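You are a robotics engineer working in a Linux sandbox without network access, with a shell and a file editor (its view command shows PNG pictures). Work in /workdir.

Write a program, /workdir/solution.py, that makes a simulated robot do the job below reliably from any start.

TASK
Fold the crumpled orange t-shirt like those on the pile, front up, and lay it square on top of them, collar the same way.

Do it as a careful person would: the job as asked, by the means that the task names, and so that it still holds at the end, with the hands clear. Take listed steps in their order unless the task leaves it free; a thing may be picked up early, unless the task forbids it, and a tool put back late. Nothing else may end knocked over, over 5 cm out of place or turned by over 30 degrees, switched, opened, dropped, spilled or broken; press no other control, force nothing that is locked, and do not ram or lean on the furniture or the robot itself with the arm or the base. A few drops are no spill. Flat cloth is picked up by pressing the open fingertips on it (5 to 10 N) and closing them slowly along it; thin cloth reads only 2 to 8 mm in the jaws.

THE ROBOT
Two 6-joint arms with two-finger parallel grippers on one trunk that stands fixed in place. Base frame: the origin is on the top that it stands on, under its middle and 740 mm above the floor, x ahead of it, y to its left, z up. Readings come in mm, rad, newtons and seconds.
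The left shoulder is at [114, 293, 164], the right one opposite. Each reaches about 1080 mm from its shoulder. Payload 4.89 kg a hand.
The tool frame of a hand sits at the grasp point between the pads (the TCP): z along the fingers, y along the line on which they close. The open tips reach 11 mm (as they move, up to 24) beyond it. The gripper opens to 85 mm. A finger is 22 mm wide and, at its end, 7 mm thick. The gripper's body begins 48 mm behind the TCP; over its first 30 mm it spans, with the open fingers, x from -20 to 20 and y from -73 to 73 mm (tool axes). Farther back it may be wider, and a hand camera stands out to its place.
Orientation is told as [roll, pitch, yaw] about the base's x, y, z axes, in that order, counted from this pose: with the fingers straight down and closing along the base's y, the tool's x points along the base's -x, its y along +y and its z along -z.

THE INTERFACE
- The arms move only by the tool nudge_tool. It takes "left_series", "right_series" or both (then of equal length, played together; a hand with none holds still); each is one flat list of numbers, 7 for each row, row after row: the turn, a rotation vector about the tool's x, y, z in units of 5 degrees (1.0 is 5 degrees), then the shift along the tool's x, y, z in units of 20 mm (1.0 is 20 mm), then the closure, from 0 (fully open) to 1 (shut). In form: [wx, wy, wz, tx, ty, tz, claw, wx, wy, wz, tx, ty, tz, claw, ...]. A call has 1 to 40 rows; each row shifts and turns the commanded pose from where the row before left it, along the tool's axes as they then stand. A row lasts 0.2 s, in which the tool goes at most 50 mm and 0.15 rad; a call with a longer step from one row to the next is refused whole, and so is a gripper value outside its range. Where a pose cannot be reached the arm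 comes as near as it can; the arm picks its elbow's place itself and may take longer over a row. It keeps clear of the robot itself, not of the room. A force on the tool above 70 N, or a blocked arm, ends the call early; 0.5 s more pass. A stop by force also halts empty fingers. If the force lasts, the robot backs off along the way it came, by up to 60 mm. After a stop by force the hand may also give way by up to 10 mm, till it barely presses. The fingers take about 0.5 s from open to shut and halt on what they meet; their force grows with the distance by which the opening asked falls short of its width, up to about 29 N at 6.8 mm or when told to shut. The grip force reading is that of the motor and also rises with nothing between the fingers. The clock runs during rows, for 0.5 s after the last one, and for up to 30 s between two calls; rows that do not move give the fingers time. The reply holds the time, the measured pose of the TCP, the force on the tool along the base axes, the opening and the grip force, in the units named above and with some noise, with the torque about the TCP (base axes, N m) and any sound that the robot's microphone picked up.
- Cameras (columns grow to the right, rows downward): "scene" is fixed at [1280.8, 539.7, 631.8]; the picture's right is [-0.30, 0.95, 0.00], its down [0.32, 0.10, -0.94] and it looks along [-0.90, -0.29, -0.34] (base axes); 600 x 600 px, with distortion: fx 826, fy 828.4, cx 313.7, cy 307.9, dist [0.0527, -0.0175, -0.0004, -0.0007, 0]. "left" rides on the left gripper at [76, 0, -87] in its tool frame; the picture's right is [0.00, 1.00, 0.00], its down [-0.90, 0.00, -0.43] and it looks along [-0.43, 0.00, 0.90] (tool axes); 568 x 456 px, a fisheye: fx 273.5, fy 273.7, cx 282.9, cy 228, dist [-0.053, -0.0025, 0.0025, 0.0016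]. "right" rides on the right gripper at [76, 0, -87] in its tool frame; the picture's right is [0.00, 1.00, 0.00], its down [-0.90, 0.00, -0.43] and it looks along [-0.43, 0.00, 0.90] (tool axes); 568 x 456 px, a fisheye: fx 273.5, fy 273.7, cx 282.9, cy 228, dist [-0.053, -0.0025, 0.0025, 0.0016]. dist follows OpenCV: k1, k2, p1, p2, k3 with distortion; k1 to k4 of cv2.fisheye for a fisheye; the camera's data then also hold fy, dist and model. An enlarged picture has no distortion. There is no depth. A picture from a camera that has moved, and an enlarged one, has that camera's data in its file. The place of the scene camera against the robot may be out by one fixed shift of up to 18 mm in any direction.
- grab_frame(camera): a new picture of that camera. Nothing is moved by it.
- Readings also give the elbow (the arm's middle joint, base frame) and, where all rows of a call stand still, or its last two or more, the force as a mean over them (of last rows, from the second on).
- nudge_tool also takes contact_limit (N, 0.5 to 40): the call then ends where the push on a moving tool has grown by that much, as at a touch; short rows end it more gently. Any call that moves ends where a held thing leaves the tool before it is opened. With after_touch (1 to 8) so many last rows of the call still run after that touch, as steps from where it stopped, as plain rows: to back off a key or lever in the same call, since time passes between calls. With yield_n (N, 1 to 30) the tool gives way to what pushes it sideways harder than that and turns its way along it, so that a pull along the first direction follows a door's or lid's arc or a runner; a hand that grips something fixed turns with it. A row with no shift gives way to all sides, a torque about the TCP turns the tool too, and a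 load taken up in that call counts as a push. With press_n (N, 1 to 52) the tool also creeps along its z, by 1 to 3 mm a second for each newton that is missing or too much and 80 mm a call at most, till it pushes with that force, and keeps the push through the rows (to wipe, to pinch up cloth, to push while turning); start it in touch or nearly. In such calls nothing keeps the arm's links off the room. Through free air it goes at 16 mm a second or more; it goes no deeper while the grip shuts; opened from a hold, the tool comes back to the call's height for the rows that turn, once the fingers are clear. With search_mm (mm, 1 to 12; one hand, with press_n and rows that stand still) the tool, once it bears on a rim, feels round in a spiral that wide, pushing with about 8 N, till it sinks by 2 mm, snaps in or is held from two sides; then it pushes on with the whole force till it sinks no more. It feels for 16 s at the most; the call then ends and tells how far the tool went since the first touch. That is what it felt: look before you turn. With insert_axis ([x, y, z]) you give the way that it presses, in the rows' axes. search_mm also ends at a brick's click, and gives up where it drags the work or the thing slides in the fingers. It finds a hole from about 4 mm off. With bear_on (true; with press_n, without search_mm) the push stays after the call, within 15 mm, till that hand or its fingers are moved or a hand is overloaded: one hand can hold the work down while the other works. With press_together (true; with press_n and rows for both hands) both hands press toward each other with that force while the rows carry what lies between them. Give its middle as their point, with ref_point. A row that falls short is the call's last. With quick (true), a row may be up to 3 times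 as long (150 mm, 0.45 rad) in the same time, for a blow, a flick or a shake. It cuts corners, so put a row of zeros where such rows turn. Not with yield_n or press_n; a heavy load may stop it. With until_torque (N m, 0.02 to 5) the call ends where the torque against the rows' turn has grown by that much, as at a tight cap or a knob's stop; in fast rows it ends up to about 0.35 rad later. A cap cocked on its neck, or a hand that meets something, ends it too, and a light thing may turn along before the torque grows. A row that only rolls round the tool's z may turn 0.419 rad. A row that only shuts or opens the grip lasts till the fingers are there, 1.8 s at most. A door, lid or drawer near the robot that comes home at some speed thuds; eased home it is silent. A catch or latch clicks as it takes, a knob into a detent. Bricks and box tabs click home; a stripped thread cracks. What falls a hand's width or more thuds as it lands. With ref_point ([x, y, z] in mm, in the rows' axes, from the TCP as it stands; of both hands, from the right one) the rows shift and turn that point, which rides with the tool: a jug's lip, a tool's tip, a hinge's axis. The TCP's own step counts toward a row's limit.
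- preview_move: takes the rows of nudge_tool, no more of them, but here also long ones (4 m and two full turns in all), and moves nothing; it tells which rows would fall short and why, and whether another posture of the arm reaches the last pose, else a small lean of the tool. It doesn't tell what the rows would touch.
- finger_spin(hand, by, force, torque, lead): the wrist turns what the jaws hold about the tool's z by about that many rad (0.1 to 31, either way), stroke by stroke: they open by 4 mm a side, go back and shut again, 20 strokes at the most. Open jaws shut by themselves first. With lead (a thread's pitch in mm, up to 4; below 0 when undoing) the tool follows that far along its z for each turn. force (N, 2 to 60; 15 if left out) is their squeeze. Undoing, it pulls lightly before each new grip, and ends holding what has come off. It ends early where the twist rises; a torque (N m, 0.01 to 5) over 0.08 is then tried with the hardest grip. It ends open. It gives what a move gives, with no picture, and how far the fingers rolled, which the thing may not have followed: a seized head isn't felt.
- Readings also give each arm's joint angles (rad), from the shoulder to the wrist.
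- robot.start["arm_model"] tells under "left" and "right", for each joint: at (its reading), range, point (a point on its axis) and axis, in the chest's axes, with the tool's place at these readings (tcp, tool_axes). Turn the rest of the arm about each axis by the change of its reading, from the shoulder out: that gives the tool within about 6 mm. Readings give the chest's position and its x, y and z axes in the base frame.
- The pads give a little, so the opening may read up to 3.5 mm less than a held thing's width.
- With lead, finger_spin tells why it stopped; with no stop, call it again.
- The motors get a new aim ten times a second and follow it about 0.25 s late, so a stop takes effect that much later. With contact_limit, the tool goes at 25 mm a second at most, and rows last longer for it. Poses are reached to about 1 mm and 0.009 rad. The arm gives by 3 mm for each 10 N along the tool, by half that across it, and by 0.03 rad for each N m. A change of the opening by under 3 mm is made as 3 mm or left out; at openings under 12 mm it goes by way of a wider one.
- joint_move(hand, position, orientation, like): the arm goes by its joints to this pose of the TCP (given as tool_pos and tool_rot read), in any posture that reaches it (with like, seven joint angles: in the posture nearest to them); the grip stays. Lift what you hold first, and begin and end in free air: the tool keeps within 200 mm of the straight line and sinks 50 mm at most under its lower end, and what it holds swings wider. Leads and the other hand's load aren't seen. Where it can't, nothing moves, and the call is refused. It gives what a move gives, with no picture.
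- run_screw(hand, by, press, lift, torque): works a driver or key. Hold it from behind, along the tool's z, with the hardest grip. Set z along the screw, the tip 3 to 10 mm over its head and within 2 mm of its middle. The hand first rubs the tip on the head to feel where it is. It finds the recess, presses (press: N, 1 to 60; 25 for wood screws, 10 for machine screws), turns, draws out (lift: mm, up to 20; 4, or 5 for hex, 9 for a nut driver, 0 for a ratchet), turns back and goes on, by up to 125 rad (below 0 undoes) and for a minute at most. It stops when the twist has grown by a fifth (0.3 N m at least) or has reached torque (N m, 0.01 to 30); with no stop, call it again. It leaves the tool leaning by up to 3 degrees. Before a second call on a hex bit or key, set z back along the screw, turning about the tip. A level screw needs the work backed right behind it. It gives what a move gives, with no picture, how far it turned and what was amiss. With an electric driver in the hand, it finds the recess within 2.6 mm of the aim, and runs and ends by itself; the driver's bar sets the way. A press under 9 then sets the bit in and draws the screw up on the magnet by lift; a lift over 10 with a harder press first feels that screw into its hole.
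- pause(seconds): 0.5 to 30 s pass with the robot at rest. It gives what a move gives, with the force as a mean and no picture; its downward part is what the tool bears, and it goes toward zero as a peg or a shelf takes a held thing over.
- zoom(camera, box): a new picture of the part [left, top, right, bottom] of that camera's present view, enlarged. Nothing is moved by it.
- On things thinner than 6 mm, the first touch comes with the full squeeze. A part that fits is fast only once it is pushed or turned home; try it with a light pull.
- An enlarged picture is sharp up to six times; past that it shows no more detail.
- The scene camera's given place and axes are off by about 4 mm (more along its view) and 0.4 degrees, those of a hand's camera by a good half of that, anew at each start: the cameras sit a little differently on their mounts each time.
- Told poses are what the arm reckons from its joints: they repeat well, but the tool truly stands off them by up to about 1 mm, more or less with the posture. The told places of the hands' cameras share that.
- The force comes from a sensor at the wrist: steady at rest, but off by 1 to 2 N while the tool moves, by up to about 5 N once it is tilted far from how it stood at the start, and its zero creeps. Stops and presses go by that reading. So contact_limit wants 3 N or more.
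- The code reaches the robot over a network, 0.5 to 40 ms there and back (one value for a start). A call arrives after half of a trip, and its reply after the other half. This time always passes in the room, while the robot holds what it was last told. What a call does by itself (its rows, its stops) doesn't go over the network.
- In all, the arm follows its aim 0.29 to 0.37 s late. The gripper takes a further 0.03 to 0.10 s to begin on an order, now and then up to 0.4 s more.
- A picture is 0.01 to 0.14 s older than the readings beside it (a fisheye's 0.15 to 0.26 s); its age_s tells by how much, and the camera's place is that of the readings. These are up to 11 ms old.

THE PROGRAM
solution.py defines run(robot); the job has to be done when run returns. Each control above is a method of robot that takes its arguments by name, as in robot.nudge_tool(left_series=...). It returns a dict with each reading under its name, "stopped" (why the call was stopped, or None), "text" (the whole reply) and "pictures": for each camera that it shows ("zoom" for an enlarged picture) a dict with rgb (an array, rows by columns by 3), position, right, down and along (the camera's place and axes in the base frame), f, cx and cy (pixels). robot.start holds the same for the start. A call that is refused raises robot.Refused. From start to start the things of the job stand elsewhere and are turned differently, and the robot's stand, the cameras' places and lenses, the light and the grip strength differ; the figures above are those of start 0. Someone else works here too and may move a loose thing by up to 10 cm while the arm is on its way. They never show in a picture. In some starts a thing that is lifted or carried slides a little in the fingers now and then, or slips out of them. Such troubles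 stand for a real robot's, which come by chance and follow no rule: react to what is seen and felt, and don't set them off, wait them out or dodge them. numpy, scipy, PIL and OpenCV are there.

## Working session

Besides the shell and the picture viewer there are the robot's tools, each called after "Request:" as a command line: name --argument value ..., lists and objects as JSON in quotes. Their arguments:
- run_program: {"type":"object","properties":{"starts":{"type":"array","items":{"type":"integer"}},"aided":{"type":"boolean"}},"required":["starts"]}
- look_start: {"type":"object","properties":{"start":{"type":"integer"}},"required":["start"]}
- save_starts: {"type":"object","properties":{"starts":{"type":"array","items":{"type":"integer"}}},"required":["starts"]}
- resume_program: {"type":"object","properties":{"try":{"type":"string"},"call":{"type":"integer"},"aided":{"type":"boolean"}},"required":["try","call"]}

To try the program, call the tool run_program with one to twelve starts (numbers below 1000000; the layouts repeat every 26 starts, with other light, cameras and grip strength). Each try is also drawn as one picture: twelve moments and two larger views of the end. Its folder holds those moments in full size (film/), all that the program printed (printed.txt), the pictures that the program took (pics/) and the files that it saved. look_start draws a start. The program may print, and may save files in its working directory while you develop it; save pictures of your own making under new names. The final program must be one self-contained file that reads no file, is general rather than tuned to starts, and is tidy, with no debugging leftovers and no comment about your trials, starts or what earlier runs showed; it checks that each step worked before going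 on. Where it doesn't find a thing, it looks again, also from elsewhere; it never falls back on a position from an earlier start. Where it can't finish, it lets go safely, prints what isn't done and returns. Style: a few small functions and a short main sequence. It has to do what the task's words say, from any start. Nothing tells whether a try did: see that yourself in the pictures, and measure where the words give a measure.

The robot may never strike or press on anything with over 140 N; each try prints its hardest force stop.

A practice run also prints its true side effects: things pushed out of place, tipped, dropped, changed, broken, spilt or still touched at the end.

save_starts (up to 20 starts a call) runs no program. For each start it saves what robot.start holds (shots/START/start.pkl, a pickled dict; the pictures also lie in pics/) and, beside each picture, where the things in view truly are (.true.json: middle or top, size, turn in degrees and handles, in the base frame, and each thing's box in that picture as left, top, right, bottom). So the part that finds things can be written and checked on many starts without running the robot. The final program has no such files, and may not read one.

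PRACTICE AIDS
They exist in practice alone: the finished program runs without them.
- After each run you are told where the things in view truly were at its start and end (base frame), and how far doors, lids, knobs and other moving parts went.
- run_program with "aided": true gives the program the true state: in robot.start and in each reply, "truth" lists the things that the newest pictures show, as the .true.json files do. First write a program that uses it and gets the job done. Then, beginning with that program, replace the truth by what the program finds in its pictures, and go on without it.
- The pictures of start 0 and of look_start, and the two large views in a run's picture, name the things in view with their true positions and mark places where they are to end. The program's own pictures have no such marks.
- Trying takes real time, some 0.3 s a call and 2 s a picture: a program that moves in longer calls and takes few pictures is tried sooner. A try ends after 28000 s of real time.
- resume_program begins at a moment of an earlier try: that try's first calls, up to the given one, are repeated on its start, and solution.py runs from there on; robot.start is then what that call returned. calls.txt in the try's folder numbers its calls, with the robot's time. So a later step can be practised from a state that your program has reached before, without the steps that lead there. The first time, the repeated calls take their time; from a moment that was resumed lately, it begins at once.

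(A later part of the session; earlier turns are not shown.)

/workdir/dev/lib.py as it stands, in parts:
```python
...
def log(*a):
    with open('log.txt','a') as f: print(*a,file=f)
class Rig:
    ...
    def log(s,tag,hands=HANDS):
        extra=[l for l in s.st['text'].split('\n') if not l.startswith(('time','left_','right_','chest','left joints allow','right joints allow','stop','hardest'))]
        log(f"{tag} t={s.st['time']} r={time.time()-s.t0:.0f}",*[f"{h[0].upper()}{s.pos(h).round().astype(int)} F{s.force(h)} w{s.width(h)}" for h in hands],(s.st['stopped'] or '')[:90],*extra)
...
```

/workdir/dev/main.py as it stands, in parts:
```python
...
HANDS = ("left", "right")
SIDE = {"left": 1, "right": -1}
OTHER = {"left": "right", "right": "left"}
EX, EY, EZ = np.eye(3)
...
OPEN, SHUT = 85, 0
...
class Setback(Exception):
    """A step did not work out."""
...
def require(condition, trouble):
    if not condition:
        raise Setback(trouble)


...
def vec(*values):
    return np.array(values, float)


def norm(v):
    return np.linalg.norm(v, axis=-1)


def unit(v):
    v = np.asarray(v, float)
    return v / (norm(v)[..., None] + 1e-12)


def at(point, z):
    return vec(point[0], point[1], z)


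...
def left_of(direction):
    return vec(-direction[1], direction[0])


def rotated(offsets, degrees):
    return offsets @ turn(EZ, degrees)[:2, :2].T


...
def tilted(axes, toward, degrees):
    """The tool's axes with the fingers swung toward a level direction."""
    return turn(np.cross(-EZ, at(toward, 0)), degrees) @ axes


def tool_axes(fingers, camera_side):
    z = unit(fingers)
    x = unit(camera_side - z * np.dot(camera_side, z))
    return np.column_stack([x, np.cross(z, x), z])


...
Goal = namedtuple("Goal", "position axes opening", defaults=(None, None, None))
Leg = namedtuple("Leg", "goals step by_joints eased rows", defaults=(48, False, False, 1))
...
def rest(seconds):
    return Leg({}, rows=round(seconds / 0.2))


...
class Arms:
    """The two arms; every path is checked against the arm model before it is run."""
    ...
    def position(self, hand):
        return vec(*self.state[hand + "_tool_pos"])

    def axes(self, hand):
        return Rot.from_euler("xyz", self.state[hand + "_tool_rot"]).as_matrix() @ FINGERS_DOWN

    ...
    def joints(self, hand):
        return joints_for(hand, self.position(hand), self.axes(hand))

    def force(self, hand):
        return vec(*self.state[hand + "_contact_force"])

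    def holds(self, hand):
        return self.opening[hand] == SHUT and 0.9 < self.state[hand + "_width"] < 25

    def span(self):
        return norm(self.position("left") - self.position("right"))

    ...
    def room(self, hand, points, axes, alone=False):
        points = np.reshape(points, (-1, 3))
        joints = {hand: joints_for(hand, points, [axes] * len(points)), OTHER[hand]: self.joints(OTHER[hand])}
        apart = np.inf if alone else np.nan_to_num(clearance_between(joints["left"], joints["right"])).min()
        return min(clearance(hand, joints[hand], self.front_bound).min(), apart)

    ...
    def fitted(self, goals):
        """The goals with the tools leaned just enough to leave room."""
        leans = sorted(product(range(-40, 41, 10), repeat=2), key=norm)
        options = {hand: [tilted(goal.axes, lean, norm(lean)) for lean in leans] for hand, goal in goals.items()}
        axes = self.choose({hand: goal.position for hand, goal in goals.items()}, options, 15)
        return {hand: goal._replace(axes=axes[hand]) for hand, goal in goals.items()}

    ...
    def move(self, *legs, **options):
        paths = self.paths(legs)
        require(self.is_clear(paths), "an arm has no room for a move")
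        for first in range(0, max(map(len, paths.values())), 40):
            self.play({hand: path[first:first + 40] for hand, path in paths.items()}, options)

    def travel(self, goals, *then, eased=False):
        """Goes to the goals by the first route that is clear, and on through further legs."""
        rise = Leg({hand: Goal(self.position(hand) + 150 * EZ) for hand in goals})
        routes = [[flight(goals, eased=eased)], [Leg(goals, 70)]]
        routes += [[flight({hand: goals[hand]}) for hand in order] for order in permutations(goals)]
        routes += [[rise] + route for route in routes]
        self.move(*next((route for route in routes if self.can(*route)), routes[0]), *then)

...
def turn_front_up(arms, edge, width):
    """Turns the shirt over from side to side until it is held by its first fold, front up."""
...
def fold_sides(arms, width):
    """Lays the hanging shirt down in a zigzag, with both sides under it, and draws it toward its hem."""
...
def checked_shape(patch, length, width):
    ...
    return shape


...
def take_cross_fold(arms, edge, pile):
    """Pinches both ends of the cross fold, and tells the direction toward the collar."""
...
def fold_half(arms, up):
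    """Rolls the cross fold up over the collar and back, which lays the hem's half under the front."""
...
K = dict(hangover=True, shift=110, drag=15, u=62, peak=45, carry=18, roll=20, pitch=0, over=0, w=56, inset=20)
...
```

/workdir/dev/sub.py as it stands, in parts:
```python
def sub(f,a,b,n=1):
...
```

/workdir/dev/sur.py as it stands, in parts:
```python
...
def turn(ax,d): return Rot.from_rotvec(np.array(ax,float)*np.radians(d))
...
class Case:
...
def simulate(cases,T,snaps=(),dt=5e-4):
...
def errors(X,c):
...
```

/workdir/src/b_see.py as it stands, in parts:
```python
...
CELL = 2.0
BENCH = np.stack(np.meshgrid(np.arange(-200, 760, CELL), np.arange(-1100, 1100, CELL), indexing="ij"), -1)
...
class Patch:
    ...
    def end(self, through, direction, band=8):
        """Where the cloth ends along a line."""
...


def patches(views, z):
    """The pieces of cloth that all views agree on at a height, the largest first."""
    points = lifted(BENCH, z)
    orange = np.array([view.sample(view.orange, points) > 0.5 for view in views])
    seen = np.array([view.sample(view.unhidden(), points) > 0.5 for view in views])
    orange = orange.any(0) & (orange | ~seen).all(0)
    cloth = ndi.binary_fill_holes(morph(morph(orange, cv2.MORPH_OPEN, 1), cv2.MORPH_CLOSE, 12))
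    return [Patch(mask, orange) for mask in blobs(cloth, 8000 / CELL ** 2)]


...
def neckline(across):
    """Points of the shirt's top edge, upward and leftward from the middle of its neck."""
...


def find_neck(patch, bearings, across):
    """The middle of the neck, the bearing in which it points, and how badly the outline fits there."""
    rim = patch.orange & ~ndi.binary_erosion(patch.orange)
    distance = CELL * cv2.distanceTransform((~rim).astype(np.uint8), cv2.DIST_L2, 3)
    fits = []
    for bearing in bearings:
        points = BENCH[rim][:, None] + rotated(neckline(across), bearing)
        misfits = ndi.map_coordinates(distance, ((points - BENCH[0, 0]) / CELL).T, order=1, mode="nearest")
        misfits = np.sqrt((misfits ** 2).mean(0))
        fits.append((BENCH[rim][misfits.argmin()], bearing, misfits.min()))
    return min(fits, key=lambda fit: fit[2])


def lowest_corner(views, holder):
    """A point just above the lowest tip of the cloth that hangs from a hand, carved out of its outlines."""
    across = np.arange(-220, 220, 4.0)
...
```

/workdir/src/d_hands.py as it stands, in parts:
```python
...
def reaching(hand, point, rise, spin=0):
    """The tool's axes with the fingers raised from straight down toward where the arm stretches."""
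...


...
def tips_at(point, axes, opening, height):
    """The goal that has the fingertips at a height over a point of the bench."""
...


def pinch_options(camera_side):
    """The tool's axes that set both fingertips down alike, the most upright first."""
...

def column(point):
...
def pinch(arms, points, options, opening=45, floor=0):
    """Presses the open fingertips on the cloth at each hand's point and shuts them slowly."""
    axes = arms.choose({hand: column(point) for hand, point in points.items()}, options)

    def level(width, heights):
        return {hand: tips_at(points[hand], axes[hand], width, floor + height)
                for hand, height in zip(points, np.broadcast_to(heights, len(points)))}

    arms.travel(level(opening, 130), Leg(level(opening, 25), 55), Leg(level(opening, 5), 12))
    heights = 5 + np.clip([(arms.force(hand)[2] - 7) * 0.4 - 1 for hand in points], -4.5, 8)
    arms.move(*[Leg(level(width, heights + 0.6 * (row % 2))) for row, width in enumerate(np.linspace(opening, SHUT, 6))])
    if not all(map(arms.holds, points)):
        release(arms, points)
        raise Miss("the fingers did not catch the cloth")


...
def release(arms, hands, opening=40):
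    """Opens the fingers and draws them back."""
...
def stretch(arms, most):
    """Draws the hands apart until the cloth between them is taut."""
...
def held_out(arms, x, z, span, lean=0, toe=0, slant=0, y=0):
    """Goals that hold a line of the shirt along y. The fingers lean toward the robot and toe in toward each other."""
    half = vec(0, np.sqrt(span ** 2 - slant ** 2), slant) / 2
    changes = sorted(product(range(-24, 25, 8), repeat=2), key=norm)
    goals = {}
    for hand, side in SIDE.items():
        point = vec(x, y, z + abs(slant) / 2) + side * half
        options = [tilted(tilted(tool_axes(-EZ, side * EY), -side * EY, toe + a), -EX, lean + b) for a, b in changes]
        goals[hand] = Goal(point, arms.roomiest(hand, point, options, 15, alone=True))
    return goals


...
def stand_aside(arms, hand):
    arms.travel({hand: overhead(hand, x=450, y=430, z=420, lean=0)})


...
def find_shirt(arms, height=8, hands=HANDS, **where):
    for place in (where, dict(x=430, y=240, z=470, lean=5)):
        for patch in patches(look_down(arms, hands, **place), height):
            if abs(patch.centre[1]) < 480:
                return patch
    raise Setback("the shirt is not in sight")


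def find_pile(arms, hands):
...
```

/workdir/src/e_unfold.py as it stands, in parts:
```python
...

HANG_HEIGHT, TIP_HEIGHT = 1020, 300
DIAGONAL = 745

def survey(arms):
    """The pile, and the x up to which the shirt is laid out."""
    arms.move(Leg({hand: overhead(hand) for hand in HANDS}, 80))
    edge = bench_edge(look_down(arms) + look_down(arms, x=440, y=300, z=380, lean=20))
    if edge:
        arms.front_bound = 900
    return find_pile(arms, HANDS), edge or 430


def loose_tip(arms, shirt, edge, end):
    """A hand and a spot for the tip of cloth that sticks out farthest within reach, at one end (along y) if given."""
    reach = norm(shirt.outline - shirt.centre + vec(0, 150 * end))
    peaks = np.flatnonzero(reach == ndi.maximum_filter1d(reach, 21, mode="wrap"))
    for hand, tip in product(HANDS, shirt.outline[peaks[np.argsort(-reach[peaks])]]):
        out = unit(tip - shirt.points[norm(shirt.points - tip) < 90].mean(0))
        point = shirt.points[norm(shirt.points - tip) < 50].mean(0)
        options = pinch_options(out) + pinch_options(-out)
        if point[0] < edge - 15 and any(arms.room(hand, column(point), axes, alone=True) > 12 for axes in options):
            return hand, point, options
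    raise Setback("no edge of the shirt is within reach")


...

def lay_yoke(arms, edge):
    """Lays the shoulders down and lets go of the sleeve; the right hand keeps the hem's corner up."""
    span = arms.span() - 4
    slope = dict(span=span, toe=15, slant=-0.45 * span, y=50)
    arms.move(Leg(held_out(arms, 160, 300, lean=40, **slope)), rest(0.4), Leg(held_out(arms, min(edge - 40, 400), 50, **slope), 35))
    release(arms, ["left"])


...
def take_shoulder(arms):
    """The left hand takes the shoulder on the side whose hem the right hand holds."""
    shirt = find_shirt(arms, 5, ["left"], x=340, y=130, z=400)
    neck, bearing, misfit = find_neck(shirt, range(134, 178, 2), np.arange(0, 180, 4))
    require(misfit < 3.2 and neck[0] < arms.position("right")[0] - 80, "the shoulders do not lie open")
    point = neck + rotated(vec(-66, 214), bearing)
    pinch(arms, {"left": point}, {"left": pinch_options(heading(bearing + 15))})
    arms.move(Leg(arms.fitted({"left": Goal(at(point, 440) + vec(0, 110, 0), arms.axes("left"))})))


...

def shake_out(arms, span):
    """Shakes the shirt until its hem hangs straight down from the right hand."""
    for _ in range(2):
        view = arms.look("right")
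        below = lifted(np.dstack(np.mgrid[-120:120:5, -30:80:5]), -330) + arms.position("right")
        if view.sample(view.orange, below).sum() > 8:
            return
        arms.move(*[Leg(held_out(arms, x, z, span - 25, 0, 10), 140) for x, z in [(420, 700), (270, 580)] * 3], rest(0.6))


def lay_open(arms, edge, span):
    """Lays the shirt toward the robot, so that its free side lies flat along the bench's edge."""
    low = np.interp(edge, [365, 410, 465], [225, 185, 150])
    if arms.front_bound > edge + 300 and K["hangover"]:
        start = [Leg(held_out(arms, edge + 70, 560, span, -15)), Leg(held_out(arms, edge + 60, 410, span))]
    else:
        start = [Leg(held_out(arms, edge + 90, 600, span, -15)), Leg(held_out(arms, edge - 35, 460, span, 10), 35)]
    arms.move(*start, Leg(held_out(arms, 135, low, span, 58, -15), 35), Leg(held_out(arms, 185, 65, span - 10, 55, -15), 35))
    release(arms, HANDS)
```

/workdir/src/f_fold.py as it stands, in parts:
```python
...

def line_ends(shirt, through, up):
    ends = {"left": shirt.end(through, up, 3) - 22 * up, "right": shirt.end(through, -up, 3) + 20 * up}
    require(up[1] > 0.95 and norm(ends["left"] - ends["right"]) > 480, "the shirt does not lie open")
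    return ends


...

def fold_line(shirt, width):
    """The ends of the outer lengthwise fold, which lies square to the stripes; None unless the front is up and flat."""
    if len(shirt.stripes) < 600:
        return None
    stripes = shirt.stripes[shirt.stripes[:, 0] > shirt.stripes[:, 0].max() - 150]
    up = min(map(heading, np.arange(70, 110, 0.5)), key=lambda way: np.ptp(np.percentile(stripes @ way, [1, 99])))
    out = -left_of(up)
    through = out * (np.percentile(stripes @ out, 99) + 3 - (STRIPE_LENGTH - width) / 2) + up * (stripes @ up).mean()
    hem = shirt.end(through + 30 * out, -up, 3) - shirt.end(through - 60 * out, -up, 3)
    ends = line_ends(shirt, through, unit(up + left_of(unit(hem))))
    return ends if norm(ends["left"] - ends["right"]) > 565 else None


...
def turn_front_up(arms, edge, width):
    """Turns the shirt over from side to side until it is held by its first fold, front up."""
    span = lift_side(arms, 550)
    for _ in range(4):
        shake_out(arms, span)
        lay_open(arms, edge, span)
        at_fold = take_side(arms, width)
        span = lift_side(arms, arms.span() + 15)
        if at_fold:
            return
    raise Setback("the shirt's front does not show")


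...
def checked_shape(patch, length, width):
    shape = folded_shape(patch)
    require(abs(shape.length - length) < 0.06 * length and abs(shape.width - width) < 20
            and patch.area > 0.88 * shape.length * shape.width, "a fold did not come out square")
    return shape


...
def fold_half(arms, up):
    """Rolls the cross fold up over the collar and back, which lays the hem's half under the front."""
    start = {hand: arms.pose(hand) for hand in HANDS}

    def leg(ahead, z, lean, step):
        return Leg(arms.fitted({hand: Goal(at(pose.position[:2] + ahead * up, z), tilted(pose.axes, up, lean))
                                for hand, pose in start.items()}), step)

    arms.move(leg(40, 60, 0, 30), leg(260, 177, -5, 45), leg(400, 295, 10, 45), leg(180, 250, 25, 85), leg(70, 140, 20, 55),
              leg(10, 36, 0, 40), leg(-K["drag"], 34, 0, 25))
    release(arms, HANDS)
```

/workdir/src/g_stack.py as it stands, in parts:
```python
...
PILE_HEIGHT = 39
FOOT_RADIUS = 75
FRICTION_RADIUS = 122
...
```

View /workdir/view/a.png

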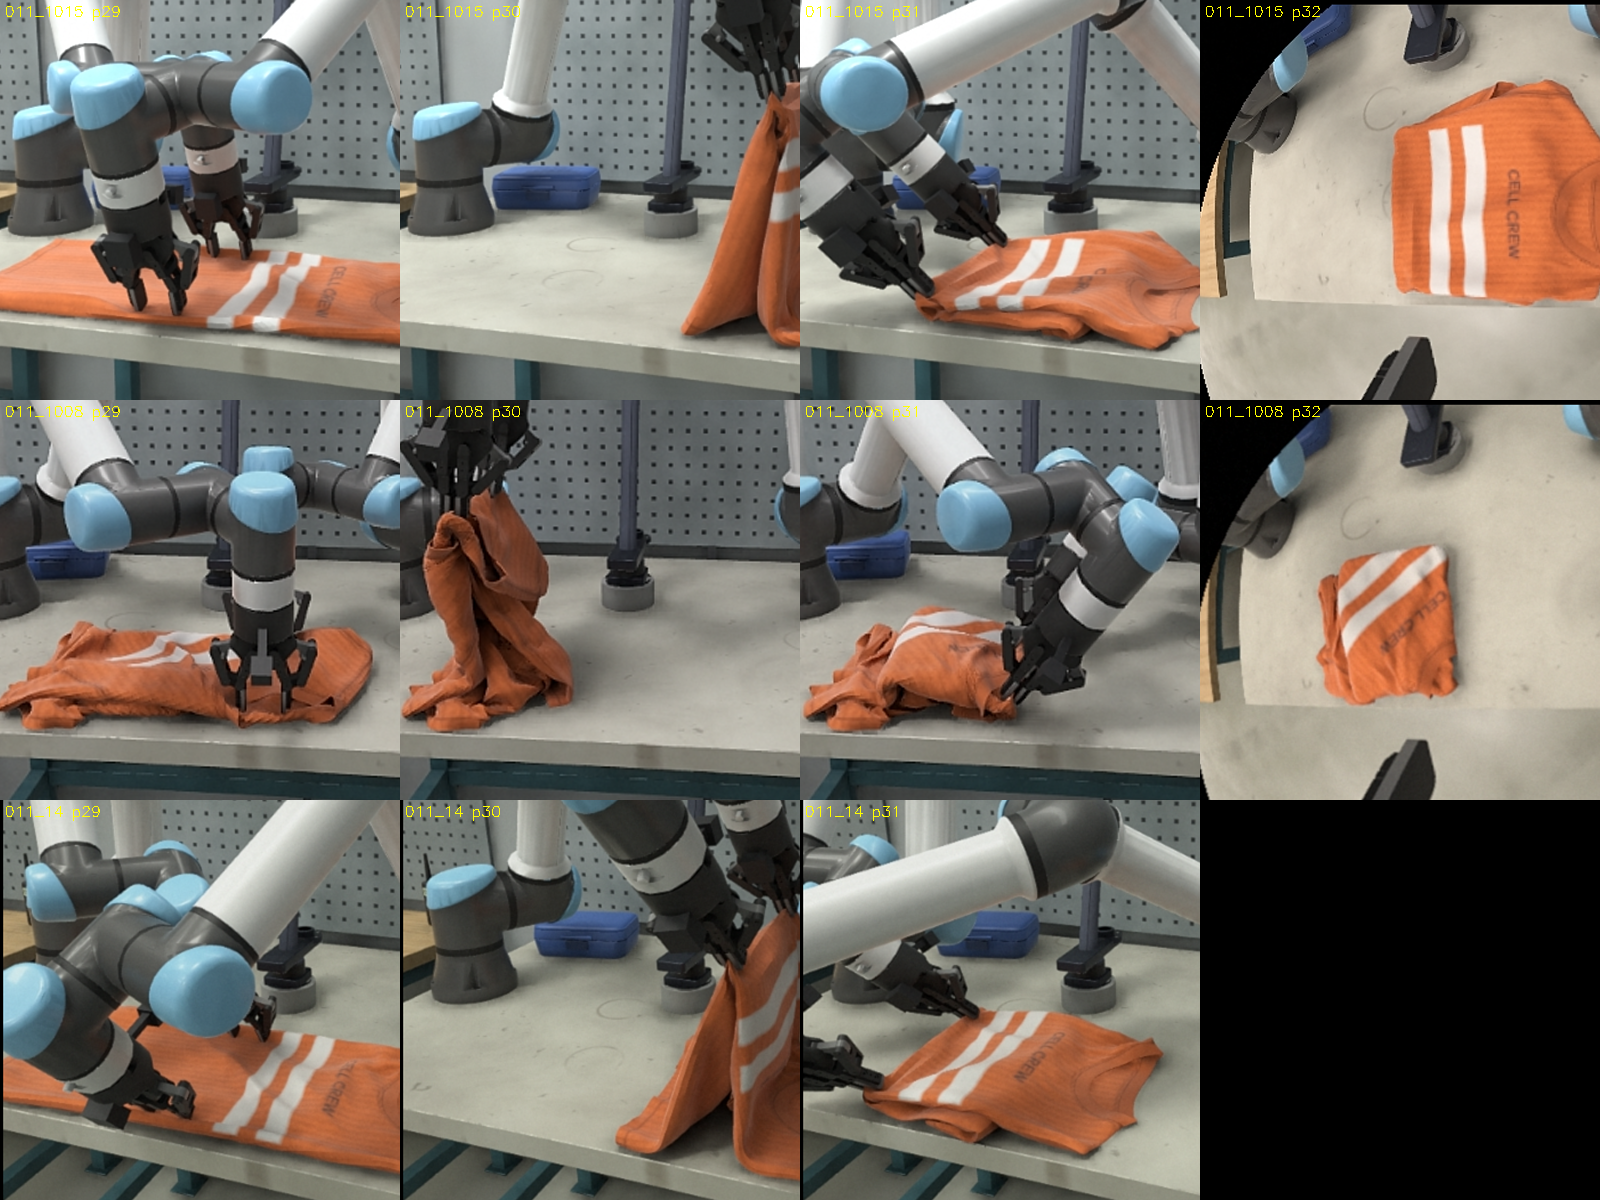

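```bash
cd /workdir; cat > /tmp/s5.py <<'E'
import sys,time,itertools; sys.path.insert(0,'/workdir/dev')
from sur import *
from multiprocessing import Pool
np.set_printoptions(suppress=True,precision=0,linewidth=200)
Z=lambda d:turn([0,0,1],d); P=lambda d:turn([0,-1,0],d); ez=np.array([0,0,1.])
def carry(th,u,v,c,mu,gather):
    g=np.array([u,v,0.]); ln=u+181
    a=np.array([280,20,8])+Z(90).apply(g); b=np.array([263,724,47])+Z(180).apply(g); la,lb=np.array([0,1,0]),np.array([-1,0,0])
    pts=th[:12].reshape(4,3); hang=pts[0,2]
    keys=[(0,a,Z(90)),(.4,a+2*ez,Z(90)),(1.0,a+ln*(.6*ez-.15*la),Z(90)*P(th[12])),(1.7,a+ln*(1.3*ez-.4*la),Z(90)*P(hang)),(3.7,b+ln*1.15*ez-pts[0][0]*lb,Z(180)*P(hang))]
    for t,(x,z,p) in zip([4.4,5.2,6,6.6],pts): keys.append((t,b+z*ez-x*lb,Z(180)*P(p)))
    keys+=[(7.1,b+8*ez,Z(180)*P(pts[-1,2]*.7)),(7.5,b+2*ez,Z(180))]
    return Case(f'{u} c{c} m{mu} g{gather}',(280,20),90,(u,v),keys,'v',c=c,mu=(.35,mu),gather=gather)
ENS=[(75,0,36,.7,1),(75,0,38,.7,.4),(60,0,42,.9,.7),(75,20,42,.8,.7),(60,0,45,.6,.4),(75,0,42,1.1,1),(75,20,50,1,.4),(90,0,36,.8,.7)]
def job(th):
    cs=[carry(th,*e) for e in ENS]; X=simulate(cs,7.8,dt=6.5e-4)[-1]
    return [errors(X[...,i],c)[0] for i,c in enumerate(cs)]
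if __name__=='__main__':
    m=np.array([310,250,10, 220,180,20, 85,150,40, 15,65,45, 10.]); sd=np.array([50,30,30, 50,40,30, 35,30,25, 15,20,25, 25.])
    rng=np.random.default_rng(0); pool=Pool(2)
    for it in range(7):
        T=m+sd*rng.normal(size=(24,len(m))); T[0]=m; T[:,[2,5,8,11]]=np.clip(T[:,[2,5,8,11]],-40,75); E=np.nan_to_num(np.array(pool.map(job,T)),nan=300); s=np.log(E+15).mean(1); o=np.argsort(s)[:6]
        print(it,m,E[0],'\n  best',T[o[0]],E[o[0]],flush=True); m=.25*m+.75*T[o].mean(0); sd=.65*sd+.35*T[o].std(0)
    print(m,sd)
E
OMP_NUM_THREADS=1 nohup python /tmp/s5.py > /tmp/s5.log 2>&1 &
cat dev/sub.py; sed -n 1,30p dev/lib.py | cut -c1-160; cat /tmp/t4.py
```

```text
def sub(f,a,b,n=1):
    f='/workdir/'+f; s=open(f).read(); assert a in s,(f,a); open(f,'w').write(s.replace(a,b,n))
from core import *
import core, time, pickle, os
from lib0 import Cam, load
np.set_printoptions(suppress=True,precision=2,linewidth=160)
R0=FINGERS_DOWN
def ori(r=0,p=0,y=0): return Rot.from_euler('xyz',[r,p,y],degrees=True).as_matrix()@R0
def tilt(R,toward,deg): return turn(np.cross(-EZ,at(toward,0)),deg)@R
def tip_reach(w): return 24-57.15*(1-np.sqrt(1-((w/2-5)/57.15)**2))
def claw_for(w): return 1-w/85
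def start_no():
    import re; return int(re.findall(r'start(\d+)',os.getcwd())[0])
def outward(h,p):
    d=at(p,0)*mirror(h)-at(SHOULDER,0); a=np.arctan2(d[1],d[0])-np.arcsin(min(1,134/norm(d)))
    return vec(np.cos(a),np.sin(a),0)*mirror(h)
def lean(h,p,t,spin=0):
    u=outward(h,p); return tilt(turn(EZ,spin*SIDE[h])@tool_axes(-EZ,-u),u,t)
def worst(h,p,R):
    m=margins(h,joints_for(h,p,R)); m={k:np.nan_to_num(v,nan=-999).min() for k,v in m.items()}; k=min(m,key=m.get); return k,round(m[k])
def log(*a):
    with open('log.txt','a') as f: print(*a,file=f)
class Rig:
    def __init__(s,robot):
        s.r=robot; s.st=robot.start; s.n=0
        if 'left_tool_pos' not in s.st: s.st=robot.pause(seconds=0.5)
        s.claw={h:(1. if s.st[h+'_width']<25 and s.st[h+'_grasp_force']>5 else float(np.clip(1-s.st[h+'_width']/85,0,1))) for h in HANDS}
        s.t0=time.time()
    def pos(s,h): return np.array(s.st[h+'_tool_pos'],float)
    def rot(s,h): return Rot.from_euler('xyz',s.st[h+'_tool_rot']).as_matrix()@R0
    def q(s,h): return joints_for(h,s.pos(h),s.rot(h))[0]
    def force(s,h): return np.array(s.st[h+'_contact_force'],float)
import sys,glob,pickle,time; sys.path.insert(0,'/workdir/dev')
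from main import *
for f in sorted(glob.glob('/workdir/runs/011*/p*left_take_shoulder.pkl')):
    d=pickle.load(open(f,'rb')); p=[p for p in patches([View(d)],5) if abs(p.centre[1])<480][0]; t=time.time()
    print(f[14:30],find_neck(p,range(134,178,2),np.arange(0,180,4)),d['truth']['neck'],p.centre.round(),round(time.time()-t,2))
for f in sorted(glob.glob('/workdir/runs/011*/p*left_lay_open.pkl')):
    n=int(f.split('/')[-1][1:3]); g=glob.glob(f.rsplit('/',1)[0]+f'/p{n+1:02d}*')[0]
    D=[pickle.load(open(x,'rb')) for x in (f,g)]; p=[p for p in patches([View(d) for d in D],5) if abs(p.centre[1])<480][0]
    try: print(f[14:32],len(p.stripes),fold_line(p,283) or ('side',side_line(p)),D[0]['truth']['neck'])
    except Setback as e: print(f[14:32],e)
```

```bash
cd /workdir; mkdir -p old; cp -r src old/src017; cat > /tmp/e1.py <<'E'
import sys,re; sys.path.insert(0,'/workdir/dev')
from sub import sub
def cut(f,a,b,new=''):
    f='/workdir/'+f; s=open(f).read(); i=s.index(a); j=s.index(b,i) if b else len(s); open(f,'w').write(s[:i]+new+s[j:])
cut('src/b_see.py','def find_neck',None,'''def find_neck(patch, bearings, across):
    """The middle of the neck on the side toward the robot, the bearing in which it points, and the outline's misfit."""
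    rim = patch.orange & ~ndi.binary_erosion(patch.orange)
    distance = CELL * cv2.distanceTransform((~rim).astype(np.uint8), cv2.DIST_L2, 3)
    places = BENCH[rim & (np.cumsum(patch.orange, 0) < 4)]
    fits = []
    for bearing in bearings:
        points = places[:, None] + rotated(neckline(across), bearing)
        misfits = ndi.map_coordinates(distance, ((points - BENCH[0, 0]) / CELL).T, order=1, mode="nearest")
        misfits = np.sqrt((misfits ** 2).mean(0))
        fits.append((places[misfits.argmin()], bearing, misfits.min()))
    return min(fits, key=lambda fit: fit[2])


''')
cut('src/e_unfold.py','HANG_HEIGHT, TIP','def survey','''HANG_HEIGHT = 870
DIAGONAL = 735


''')
cut('src/e_unfold.py','def loose_tip','def lay_yoke','''def loose_tip(arms, hands, shirt, edge, end):
    """A hand and a spot for the tip of cloth that sticks out farthest within reach, at one end (along y) if given."""
    reach = end * shirt.outline[:, 1] if end else norm(shirt.outline - shirt.centre)
    peaks = np.flatnonzero(reach == ndi.maximum_filter1d(reach, 21, mode="wrap"))
    for hand, tip in product(hands, shirt.outline[peaks[np.argsort(-reach[peaks])]]):
        out = end * EY[:2] if end else unit(tip - shirt.points[norm(shirt.points - tip) < 90].mean(0))
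        point = shirt.points[norm(shirt.points - tip) < 50].mean(0)
        options = pinch_options(out) + pinch_options(-out)
        if point[0] < edge - 15 and any(arms.room(hand, column(point), axes, alone=True) > 12 for axes in options):
            return hand, point, options
    raise Setback("no edge of the shirt is within reach")


@insistent
def pick_up(arms, edge, end):
    """Pinches a loose tip of the shirt, and tells which hand has it."""
    hand, point, options = loose_tip(arms, HANDS, find_shirt(arms), edge, end)
    stand_aside(arms, OTHER[hand])
    pinch(arms, {hand: point}, {hand: options}, 70)
    return hand


def trailing(arms, hand, edge, y, z):
    place = vec(np.clip(edge - 140, 220, 290), SIDE[hand] * y, z)
    return arms.fitted({hand: Goal(place, tilted(tool_axes(-EZ, SIDE[hand] * EY), -EX, 20))})


def draw_out(arms, hand, edge):
    """Lifts the shirt until it hangs free, and trails its lowest corner on the bench."""
    top = vec(np.clip(edge - 150, 200, 280), -SIDE[hand] * 220, HANG_HEIGHT)
    if arms.position(hand)[2] < 170:
        arms.move(Leg(arms.fitted({hand: Goal(at(arms.position(hand), 180), arms.axes(hand))})))
    spin = K["spin"] * np.sign(arms.joints(hand)[0, 5]) * (hand == "left")
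    arms.travel({hand: Goal(top, reaching(hand, top, 90, spin))}, rest(0.4), eased=True)
    arms.move(Leg(trailing(arms, hand, edge, 420, 490), 60))
    require(arms.holds(hand), "the shirt slipped out of the hand")


@insistent
def take_trailing_corner(arms, hand, edge):
    _, point, options = loose_tip(arms, [hand], find_shirt(arms, 8, [hand], y=120), edge, SIDE[hand])
    pinch(arms, {hand: point}, {hand: options}, 50)


def put_down(arms, hand, edge):
    """Lowers what a hand holds to the bench, lets go and stands aside."""
    if arms.holds(hand) and arms.position(hand)[2] > 130:
        arms.travel(trailing(arms, hand, edge, 340, 90))
    release(arms, [hand])
    stand_aside(arms, hand)


def spread_diagonal(arms, edge, holder):
    """Takes the lowest corner, hand after hand, so that the shirt comes untangled and is held by two opposite ones."""
    if holder == "left":
        draw_out(arms, "left", edge)
        take_trailing_corner(arms, "right", edge)
        put_down(arms, "left", edge)
    draw_out(arms, "right", edge)
    take_trailing_corner(arms, "left", edge)
    arms.move(Leg(arms.fitted({"left": Goal(at(arms.position("left"), 200), arms.axes("left"))})),
              Leg(held_out(arms, 300, 620, arms.span() + 40, 10, 15), 70))
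    require(stretch(arms, 200) > DIAGONAL, "the shirt does not come untangled")


''')
sub('src/e_unfold.py','require(misfit < 3.2 and neck[0] < arms.position("right")[0] - 80,','require(misfit < 6 and neck[0] < arms.position("right")[0] - 20,')
cut('src/e_unfold.py','def shake_out',None,'''def lay_open(arms, edge, span):
    """Lays the shirt toward the robot, so that its free side lies flat along the bench's edge."""
    low = np.interp(edge, [365, 410, 465], [250, 215, 170])
    if arms.front_bound > edge + 300:
        start = [Leg(held_out(arms, edge + 70, 560, span, -15)), Leg(held_out(arms, edge + 60, 410, span))]
    else:
        start = [Leg(held_out(arms, edge + 90, 600, span, -15)), Leg(held_out(arms, edge - 35, 460, span, 10), 35)]
    arms.move(*start, Leg(held_out(arms, 152, low, span, 58, -20), 35), Leg(held_out(arms, 200, 65, span - 10, 55, -15), 35))
    release(arms, HANDS)


''')
sub('src/f_fold.py','        shake_out(arms, span)\n','')
sub('src/d_hands.py','range(-24, 25, 8)','range(-32, 33, 8)')
sub('src/d_hands.py','x=450, y=430, z=420','x=450, y=500, z=420')
cut('src/d_hands.py','    def level(width','    if not all(map','''    def level(width, heights, sway=0):
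        return {hand: tips_at(points[hand] + sway * axes[hand][:2, 0], axes[hand], width, floor + height)
                for hand, height in zip(points, np.broadcast_to(heights, len(points)))}

    arms.travel(level(opening, 130), Leg(level(opening, 25), 55), Leg(level(opening, 5), 12))
    heights = 5 + np.clip([(arms.force(hand)[2] - 7) * 0.4 - 1 for hand in points], -4.5, 8)
    arms.move(*[Leg(level(width, heights, 0.8 * (-1) ** row)) for row, width in enumerate(np.linspace(opening, SHUT, 6))])
    if any(arms.state[hand + "_width"] > 9 for hand in points):
        arms.move(Leg(level(SHUT, heights)))
''')
cut('src/f_fold.py','def line_ends','def fold_line','''def line_end(shirt, through, direction):
    return shirt.end(through, direction, 3) - 21 * direction


def side_line(shirt):
    """The ends of a line just inside the side that lies flat."""
    hem = shirt.points[np.argmax(shirt.points @ [1, -1])]
    body = shirt.points[shirt.points[:, 0] < hem[0] + 40]
    shoulder = body[np.argmax(body @ [1, 0.5])]
    ends = {hand: line_end(shirt, corner - 30 * EX[:2], SIDE[hand] * EY[:2]) for hand, corner in zip(HANDS, (shoulder, hem))}
    require(shirt.area > 120000 and norm(ends["left"] - ends["right"]) > 480, "the shirt does not lie open")
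    return ends


''')
sub('src/f_fold.py','''    ends = line_ends(shirt, through, unit(up + left_of(unit(hem))))
''','''    ends = {hand: line_end(shirt, through, side * unit(up + left_of(unit(hem)))) for hand, side in SIDE.items()}
''')
sub('src/f_fold.py','patch.area > 0.88','patch.area > 0.82')
sub('src/f_fold.py','leg(400, 295, 10, 45)','leg(400, K["top"], 10, 45)')
E
python /tmp/e1.py; cat >> dev/sub.py <<'E'
def cut(f,a,b,new=''):
    f='/workdir/'+f; s=open(f).read(); i=s.index(a); j=s.index(b,i) if b else len(s); open(f,'w').write(s[:i]+new+s[j:])
E
bash dev/build.sh; sed -i 's/011\*/01[17]*/' /tmp/t4.py; python /tmp/t4.py 2>&1 | sed 's/array//g; s/np.float[0-9]*//g; s/\(\.[0-9]\)[0-9]*/\1/g'; cat /tmp/s5.log
```

```text
011_start1/p10_l (([266.,  26.]), 162, (1.0)) [259.0, 17.0, 2.0] [ 450. -359.] 0.0
011_start10/p10_ (([264.,  28.]), 156, (1.3)) [260.0, 22.0, 2.0] [ 448. -358.] 0.0
011_start1006/p1 (([250.,  62.]), 158, (1.2)) [246.0, 56.0, 2.0] [ 400. -313.] 0.0
011_start1008/p1 (([262.,  14.]), 158, (1.1)) [258.0, 12.0, 2.0] [ 445. -343.] 0.0
011_start1015/p1 (([244.,  42.]), 156, (1.1)) [246.0, 38.0, 2.0] [ 411. -298.] 0.0
011_start14/p10_ (([246., 106.]), 152, (1.3)) [238.0, 95.0, 2.0] [ 379. -244.] 0.0
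011_start17/p10_ (([254.,  70.]), 154, (1.1)) [249.0, 61.0, 2.0] [ 429. -309.] 0.0
011_start18/p10_ (([356., 188.]), 162, (2.3)) [416.0, -71.0, -41.0] [ 432. -445.] 0.0
011_start27/p10_ (([276.,  10.]), 156, (2.6)) [271.0, 1.0, 2.0] [ 444. -385.] 0.0
017_start1/p11_l (([260.,  28.]), 160, (1.8)) [252.0, 19.0, 2.0] [ 445. -363.] 0.0
017_start1006/p1 (([328.,  42.]), 144, (1.0)) [325.0, 40.0, 6.0] [ 421. -383.] 0.0
017_start1008/p1 (([264.,  20.]), 160, (1.0)) [263.0, 20.0, 2.0] [ 445. -334.] 0.1
Traceback (most recent call last):
  File "/tmp/t4.py", line 4, in <module>
    d=pickle.load(open(f,'rb')); p=[p for p in patches([View(d)],5) if abs(p.centre[1])<480][0]; t=time.time()
                                   ~~~~~~~~~~~~~~~~~~~~~~~~~~~~~~~~~~~~~~~~~~~~~~~~~~~~~~~~~^^^
IndexError: list index out of range
```

```bash
cd /workdir; cat > /tmp/e2.py <<'E'
import sys,re; sys.path.insert(0,'/workdir/dev')
from sub import sub,cut
sub('src/b_see.py','def patches(views, z):','def patches(views, z, half_width=np.inf):')
sub('src/b_see.py','(orange | ~seen).all(0)\n','(orange | ~seen).all(0) & (abs(BENCH[..., 1]) < half_width)\n')
sub('src/d_hands.py','''**place), height):
            if abs(patch.centre[1]) < 480:''','''**place), height, 560):
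            if abs(patch.centre[1]) < 460:''')
sub('src/e_unfold.py','[0] - 20,','[0] - 20 and neck[1] < 160,')
cut('src/g_stack.py','FOOT_RADIUS',None,'''K = dict(shift=110, drag=5, top=305, spin=150, depth=100, w=50, pitch=(0, 10, 35, 45),
         path=((310, 250), (220, 180), (85, 150), (15, 65)))


@insistent
def take_collar(arms, hand, pile):
    """Pinches all layers just below the collar; tells the folded shirt's rectangle and the spot."""
    shape = checked_shape(find_shirt(arms, 20), pile.length + 4, pile.width)
    grip = shape.centre + (shape.length / 2 - K["depth"]) * shape.collar
    stand_aside(arms, OTHER[hand])
    pinch(arms, {hand: grip}, {hand: pinch_options(left_of(shape.collar))}, K["w"], 2)
    return shape, grip


def lay_on_pile(arms, hand, shape, grip, pile, floor=0):
    """Carries the hanging shirt to the pile and draws it over the pile's end, collar first."""
    target = pile.centre + (grip - shape.centre) @ shape.collar * pile.collar

    def leg(place, collar, back, z, pitch, step):
        axes = tilted(tool_axes(-EZ, at(left_of(collar), 0)), collar, pitch)
        return Leg({hand: tips_at(place - back * collar, axes, SHUT, z)}, step)

    hang = K["pitch"][0]
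    legs = [leg(grip, shape.collar, 35, floor + 150, 0.6 * hang, 35), leg(grip, shape.collar, 100, 340, hang, 40)]
    if not floor:
        legs.append(leg(vec(430, SIDE[hand] * 400), unit(shape.collar + pile.collar), 0, 350, hang, 45))
    arms.move(*legs, leg(target, pile.collar, K["path"][0][0], 340, hang, 45)._replace(eased=True))
    film(arms, hand, pile)
    for (back, z), pitch in zip(K["path"], K["pitch"]):
        arms.move(leg(target, pile.collar, back, PILE_HEIGHT + z, pitch, 30))
        if back < 260:
            film(arms, hand, pile)
    arms.move(leg(target, pile.collar, 0, PILE_HEIGHT + 14, 0.7 * K["pitch"][-1], 20), leg(target, pile.collar, 0, PILE_HEIGHT + 8, 10, 20))
    release(arms, [hand])
    return target


def film(arms, hand, pile):
    pass


def stack(arms, pile):
    hand = "left" if pile.centre[1] > 0 else "right"
    pile = find_pile(arms, [hand])
    lay_on_pile(arms, hand, *take_collar(arms, hand, pile), pile)


# ---------------------------------------------------------------- the job

def fold_and_stack(arms, pile, edge, holder):
    spread_diagonal(arms, edge, holder)
    lay_yoke(arms, edge)
    take_shoulder(arms)
    turn_front_up(arms, edge, pile.width)
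    fold_sides(arms, pile.width + 3)
    fold_half(arms, take_cross_fold(arms, edge, pile))
    stack(arms, pile)


def first_hold(arms, edge, end):
    """Leaves the shirt to one hand, and tells which."""
    for hand in ("right", "left"):
        if arms.holds(hand):
            put_down(arms, OTHER[hand], edge)
            return hand
    return pick_up(arms, edge, end)


def run(robot):
    arms = Arms(robot)
    pile, edge = survey(arms)
    end = 0
    for attempt in range(K.get("attempts", 2)):
        try:
            fold_and_stack(arms, pile, edge, first_hold(arms, edge, end))
            return
        except Setback as trouble:
            print("Starting again:", trouble)
            end = 1
            if arms.state["time"] > K.get("late", 100):
                return
''')
E
python /tmp/e2.py; bash dev/build.sh; sed -i 's/,5) if/,5,560) if/' /tmp/t4.py; python /tmp/t4.py 2>&1 | sed 's/array//g; s/np.float[0-9]*//g; s/\(\.[0-9]\)[0-9]*/\1/g' | tail -n +13; cat /tmp/s5.log
```

```text
017_start1013/p1 (([252., -98.]), 176, (10.7)) [414.0, -134.0, -182.0] [ 386. -309.] 0.0
017_start1013/p1 (([ 302., -316.]), 176, (10.1)) [414.0, -134.0, -182.0] [ 369. -298.] 0.0
017_start1013/p1 (([296.,  42.]), 148, (3.5)) [275.0, 25.0, 2.0] [ 376. -213.] 0.0
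017_start11/p11_ (([334.,  54.]), 146, (3.2)) [323.0, 46.0, 2.0] [ 416. -183.] 0.0
017_start17/p20_ (([308.,  70.]), 148, (1.8)) [305.0, 63.0, 2.0] [ 384. -163.] 0.0
017_start18/p11_ (([264.,  22.]), 148, (5.1)) [259.0, 17.0, 2.0] [ 359. -196.] 0.0
017_start18/p16_ (([290.,  24.]), 146, (1.6)) [283.0, 11.0, 3.0] [ 359. -185.] 0.0
017_start26/p11_ (([236.,  92.]), 154, (1.0)) [233.0, 82.0, 2.0] [ 364. -139.] 0.0
017_start27/p11_ (([254.,  22.]), 160, (1.2)) [252.0, 17.0, 2.0] [ 398. -163.] 0.0
017_start7/p17_l (([356.,  68.]), 134, (2.4)) [269.0, -28.0, 2.0] [ 380. -227.] 0.0
017_start8/p11_l (([254.,   6.]), 158, (1.5)) [252.0, 1.0, 2.0] [ 363. -176.] 0.0
017_start9/p11_l (([330.,  52.]), 152, (1.4)) [321.0, 41.0, 2.0] [ 424. -208.] 0.0
011_start1/p15_lef 0 ('side', {'left': ([404., 293.]), 'right': ([ 366., -191.])}) [174.0, 362.0, 2.0]
011_start1/p21_lef 4784 {'left': ([441.1, 257.0]), 'right': ([ 400.4, -319.2])} [293.0, 313.0, 2.0]
011_start10/p15_le 0 ('side', {'left': ([186., 341.]), 'right': ([ 148., -271.])}) [194.0, 361.0, 2.0]
011_start1006/p15_ 0 ('side', {'left': ([170., 339.]), 'right': ([ 132., -259.])}) [183.0, 363.0, 2.0]
011_start1006/p21_ the shirt does not lie open
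011_start1008/p15_ 0 ('side', {'left': ([180., 333.]), 'right': ([ 142., -255.])}) [161.0, 357.0, 2.0]
011_start1008/p21_ the shirt does not lie open
011_start1015/p15_ 0 ('side', {'left': ([430., 305.]), 'right': ([ 432., -257.])}) [217.0, 363.0, 2.0]
011_start1015/p21_ 4170 {'left': ([394.6, 299.0]), 'right': ([ 374.9, -291.0])} [257.0, 340.0, 2.0]
011_start14/p15_le 132 ('side', {'left': ([380., 333.]), 'right': ([ 382., -249.])}) [232.0, 372.0, 2.0]
011_start14/p21_le 1607 {'left': ([276.1, 286.9]), 'right': ([ 268.2, -311.0])} [131.0, 329.0, 2.0]
011_start17/p15_le 0 ('side', {'left': ([436., 309.]), 'right': ([ 436., -249.])}) [216.0, 368.0, 2.0]
011_start17/p21_le 4305 {'left': ([411.0, 289.0]), 'right': ([ 389.0, -299.1])} [265.0, 328.0, 2.0]
011_start18/p15_le the shirt does not lie open
011_start27/p15_le 0 ('side', {'left': ([282., 327.]), 'right': ([ 244., -283.])}) [152.0, 329.0, 2.0]
017_start1/p17_lef 57 ('side', {'left': ([428., 289.]), 'right': ([ 390., -283.])}) [271.0, 355.0, 2.0]
017_start1008/p17_ 0 ('side', {'left': ([430., 281.]), 'right': ([ 392., -283.])}) [287.0, 345.0, 2.0]
017_start1008/p20_ 3095 {'left': ([334.5, 313.0  ]), 'right': ([ 361.1, -265.1 ])} [180.0, 348.0, 2.0]
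017_start17/p25_le 0 ('side', {'left': ([432., 311.]), 'right': ([ 432., -265.])}) [304.0, 341.0, 2.0]
017_start18/p22_le 0 ('side', {'left': ([384., 327.]), 'right': ([ 384., -279.])}) [292.0, 342.0, 2.0]
017_start26/p16_le 180 ('side', {'left': ([382., 291.]), 'right': ([ 346., -261.])}) [241.0, 347.0, 2.0]
017_start26/p18_le 202 ('side', {'left': ([356., 313.]), 'right': ([ 318., -271.])}) [261.0, 347.0, 2.0]
017_start27/p17_le 0 ('side', {'left': ([350., 309.]), 'right': ([ 312., -265.])}) [265.0, 335.0, 2.0]
017_start8/p19_lef 0 ('side', {'left': ([384., 301.]), 'right': ([ 356., -215.])}) [264.0, 349.0, 2.0]
0 [310. 250.  10. 220. 180.  20.  85. 150.  40.  15.  65.  45.  10.] [102.  18.   4. 119.   2.   6.  30.  69.] 
  best [286. 291.  14. 336. 149.  37.  78. 167.  40.   7.  48.  75.   8.] [ 92. 130.  11.  31.   6.  11.  23.  16.]
```

```bash
cd /workdir && tail -30 /tmp/s5.log; ps aux | grep python | head; wc -l src/*.py dev/*.py; cat dev/build.sh
```

```text
0 [310. 250.  10. 220. 180.  20.  85. 150.  40.  15.  65.  45.  10.] [102.  18.   4. 119.   2.   6.  30.  69.] 
  best [286. 291.  14. 336. 149.  37.  78. 167.  40.   7.  48.  75.   8.] [ 92. 130.  11.  31.   6.  11.  23.  16.]
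agent     6250  0.0  0.0   4320  2648 ?        S    05:29   0:00 grep python
   187 src/a_core.py
   142 src/b_see.py
   173 src/c_move.py
   125 src/d_hands.py
   117 src/e_unfold.py
    98 src/f_fold.py
    84 src/g_stack.py
   172 dev/core.py
    14 dev/exp.py
    73 dev/fake.py
    13 dev/fres.py
    71 dev/hooks.py
   120 dev/lib.py
   201 dev/lib0.py
   926 dev/main.py
    12 dev/mont.py
    15 dev/sheet.py
     4 dev/sub.py
    92 dev/sur.py
    18 dev/tops.py
    16 dev/towplot.py
    14 dev/zs.py
  2687 total
#!/bin/bash
cd /workdir; cat src/[a-z]_*.py > dev/main.py; cat dev/main.py dev/hooks.py dev/exp.py > solution.py
```

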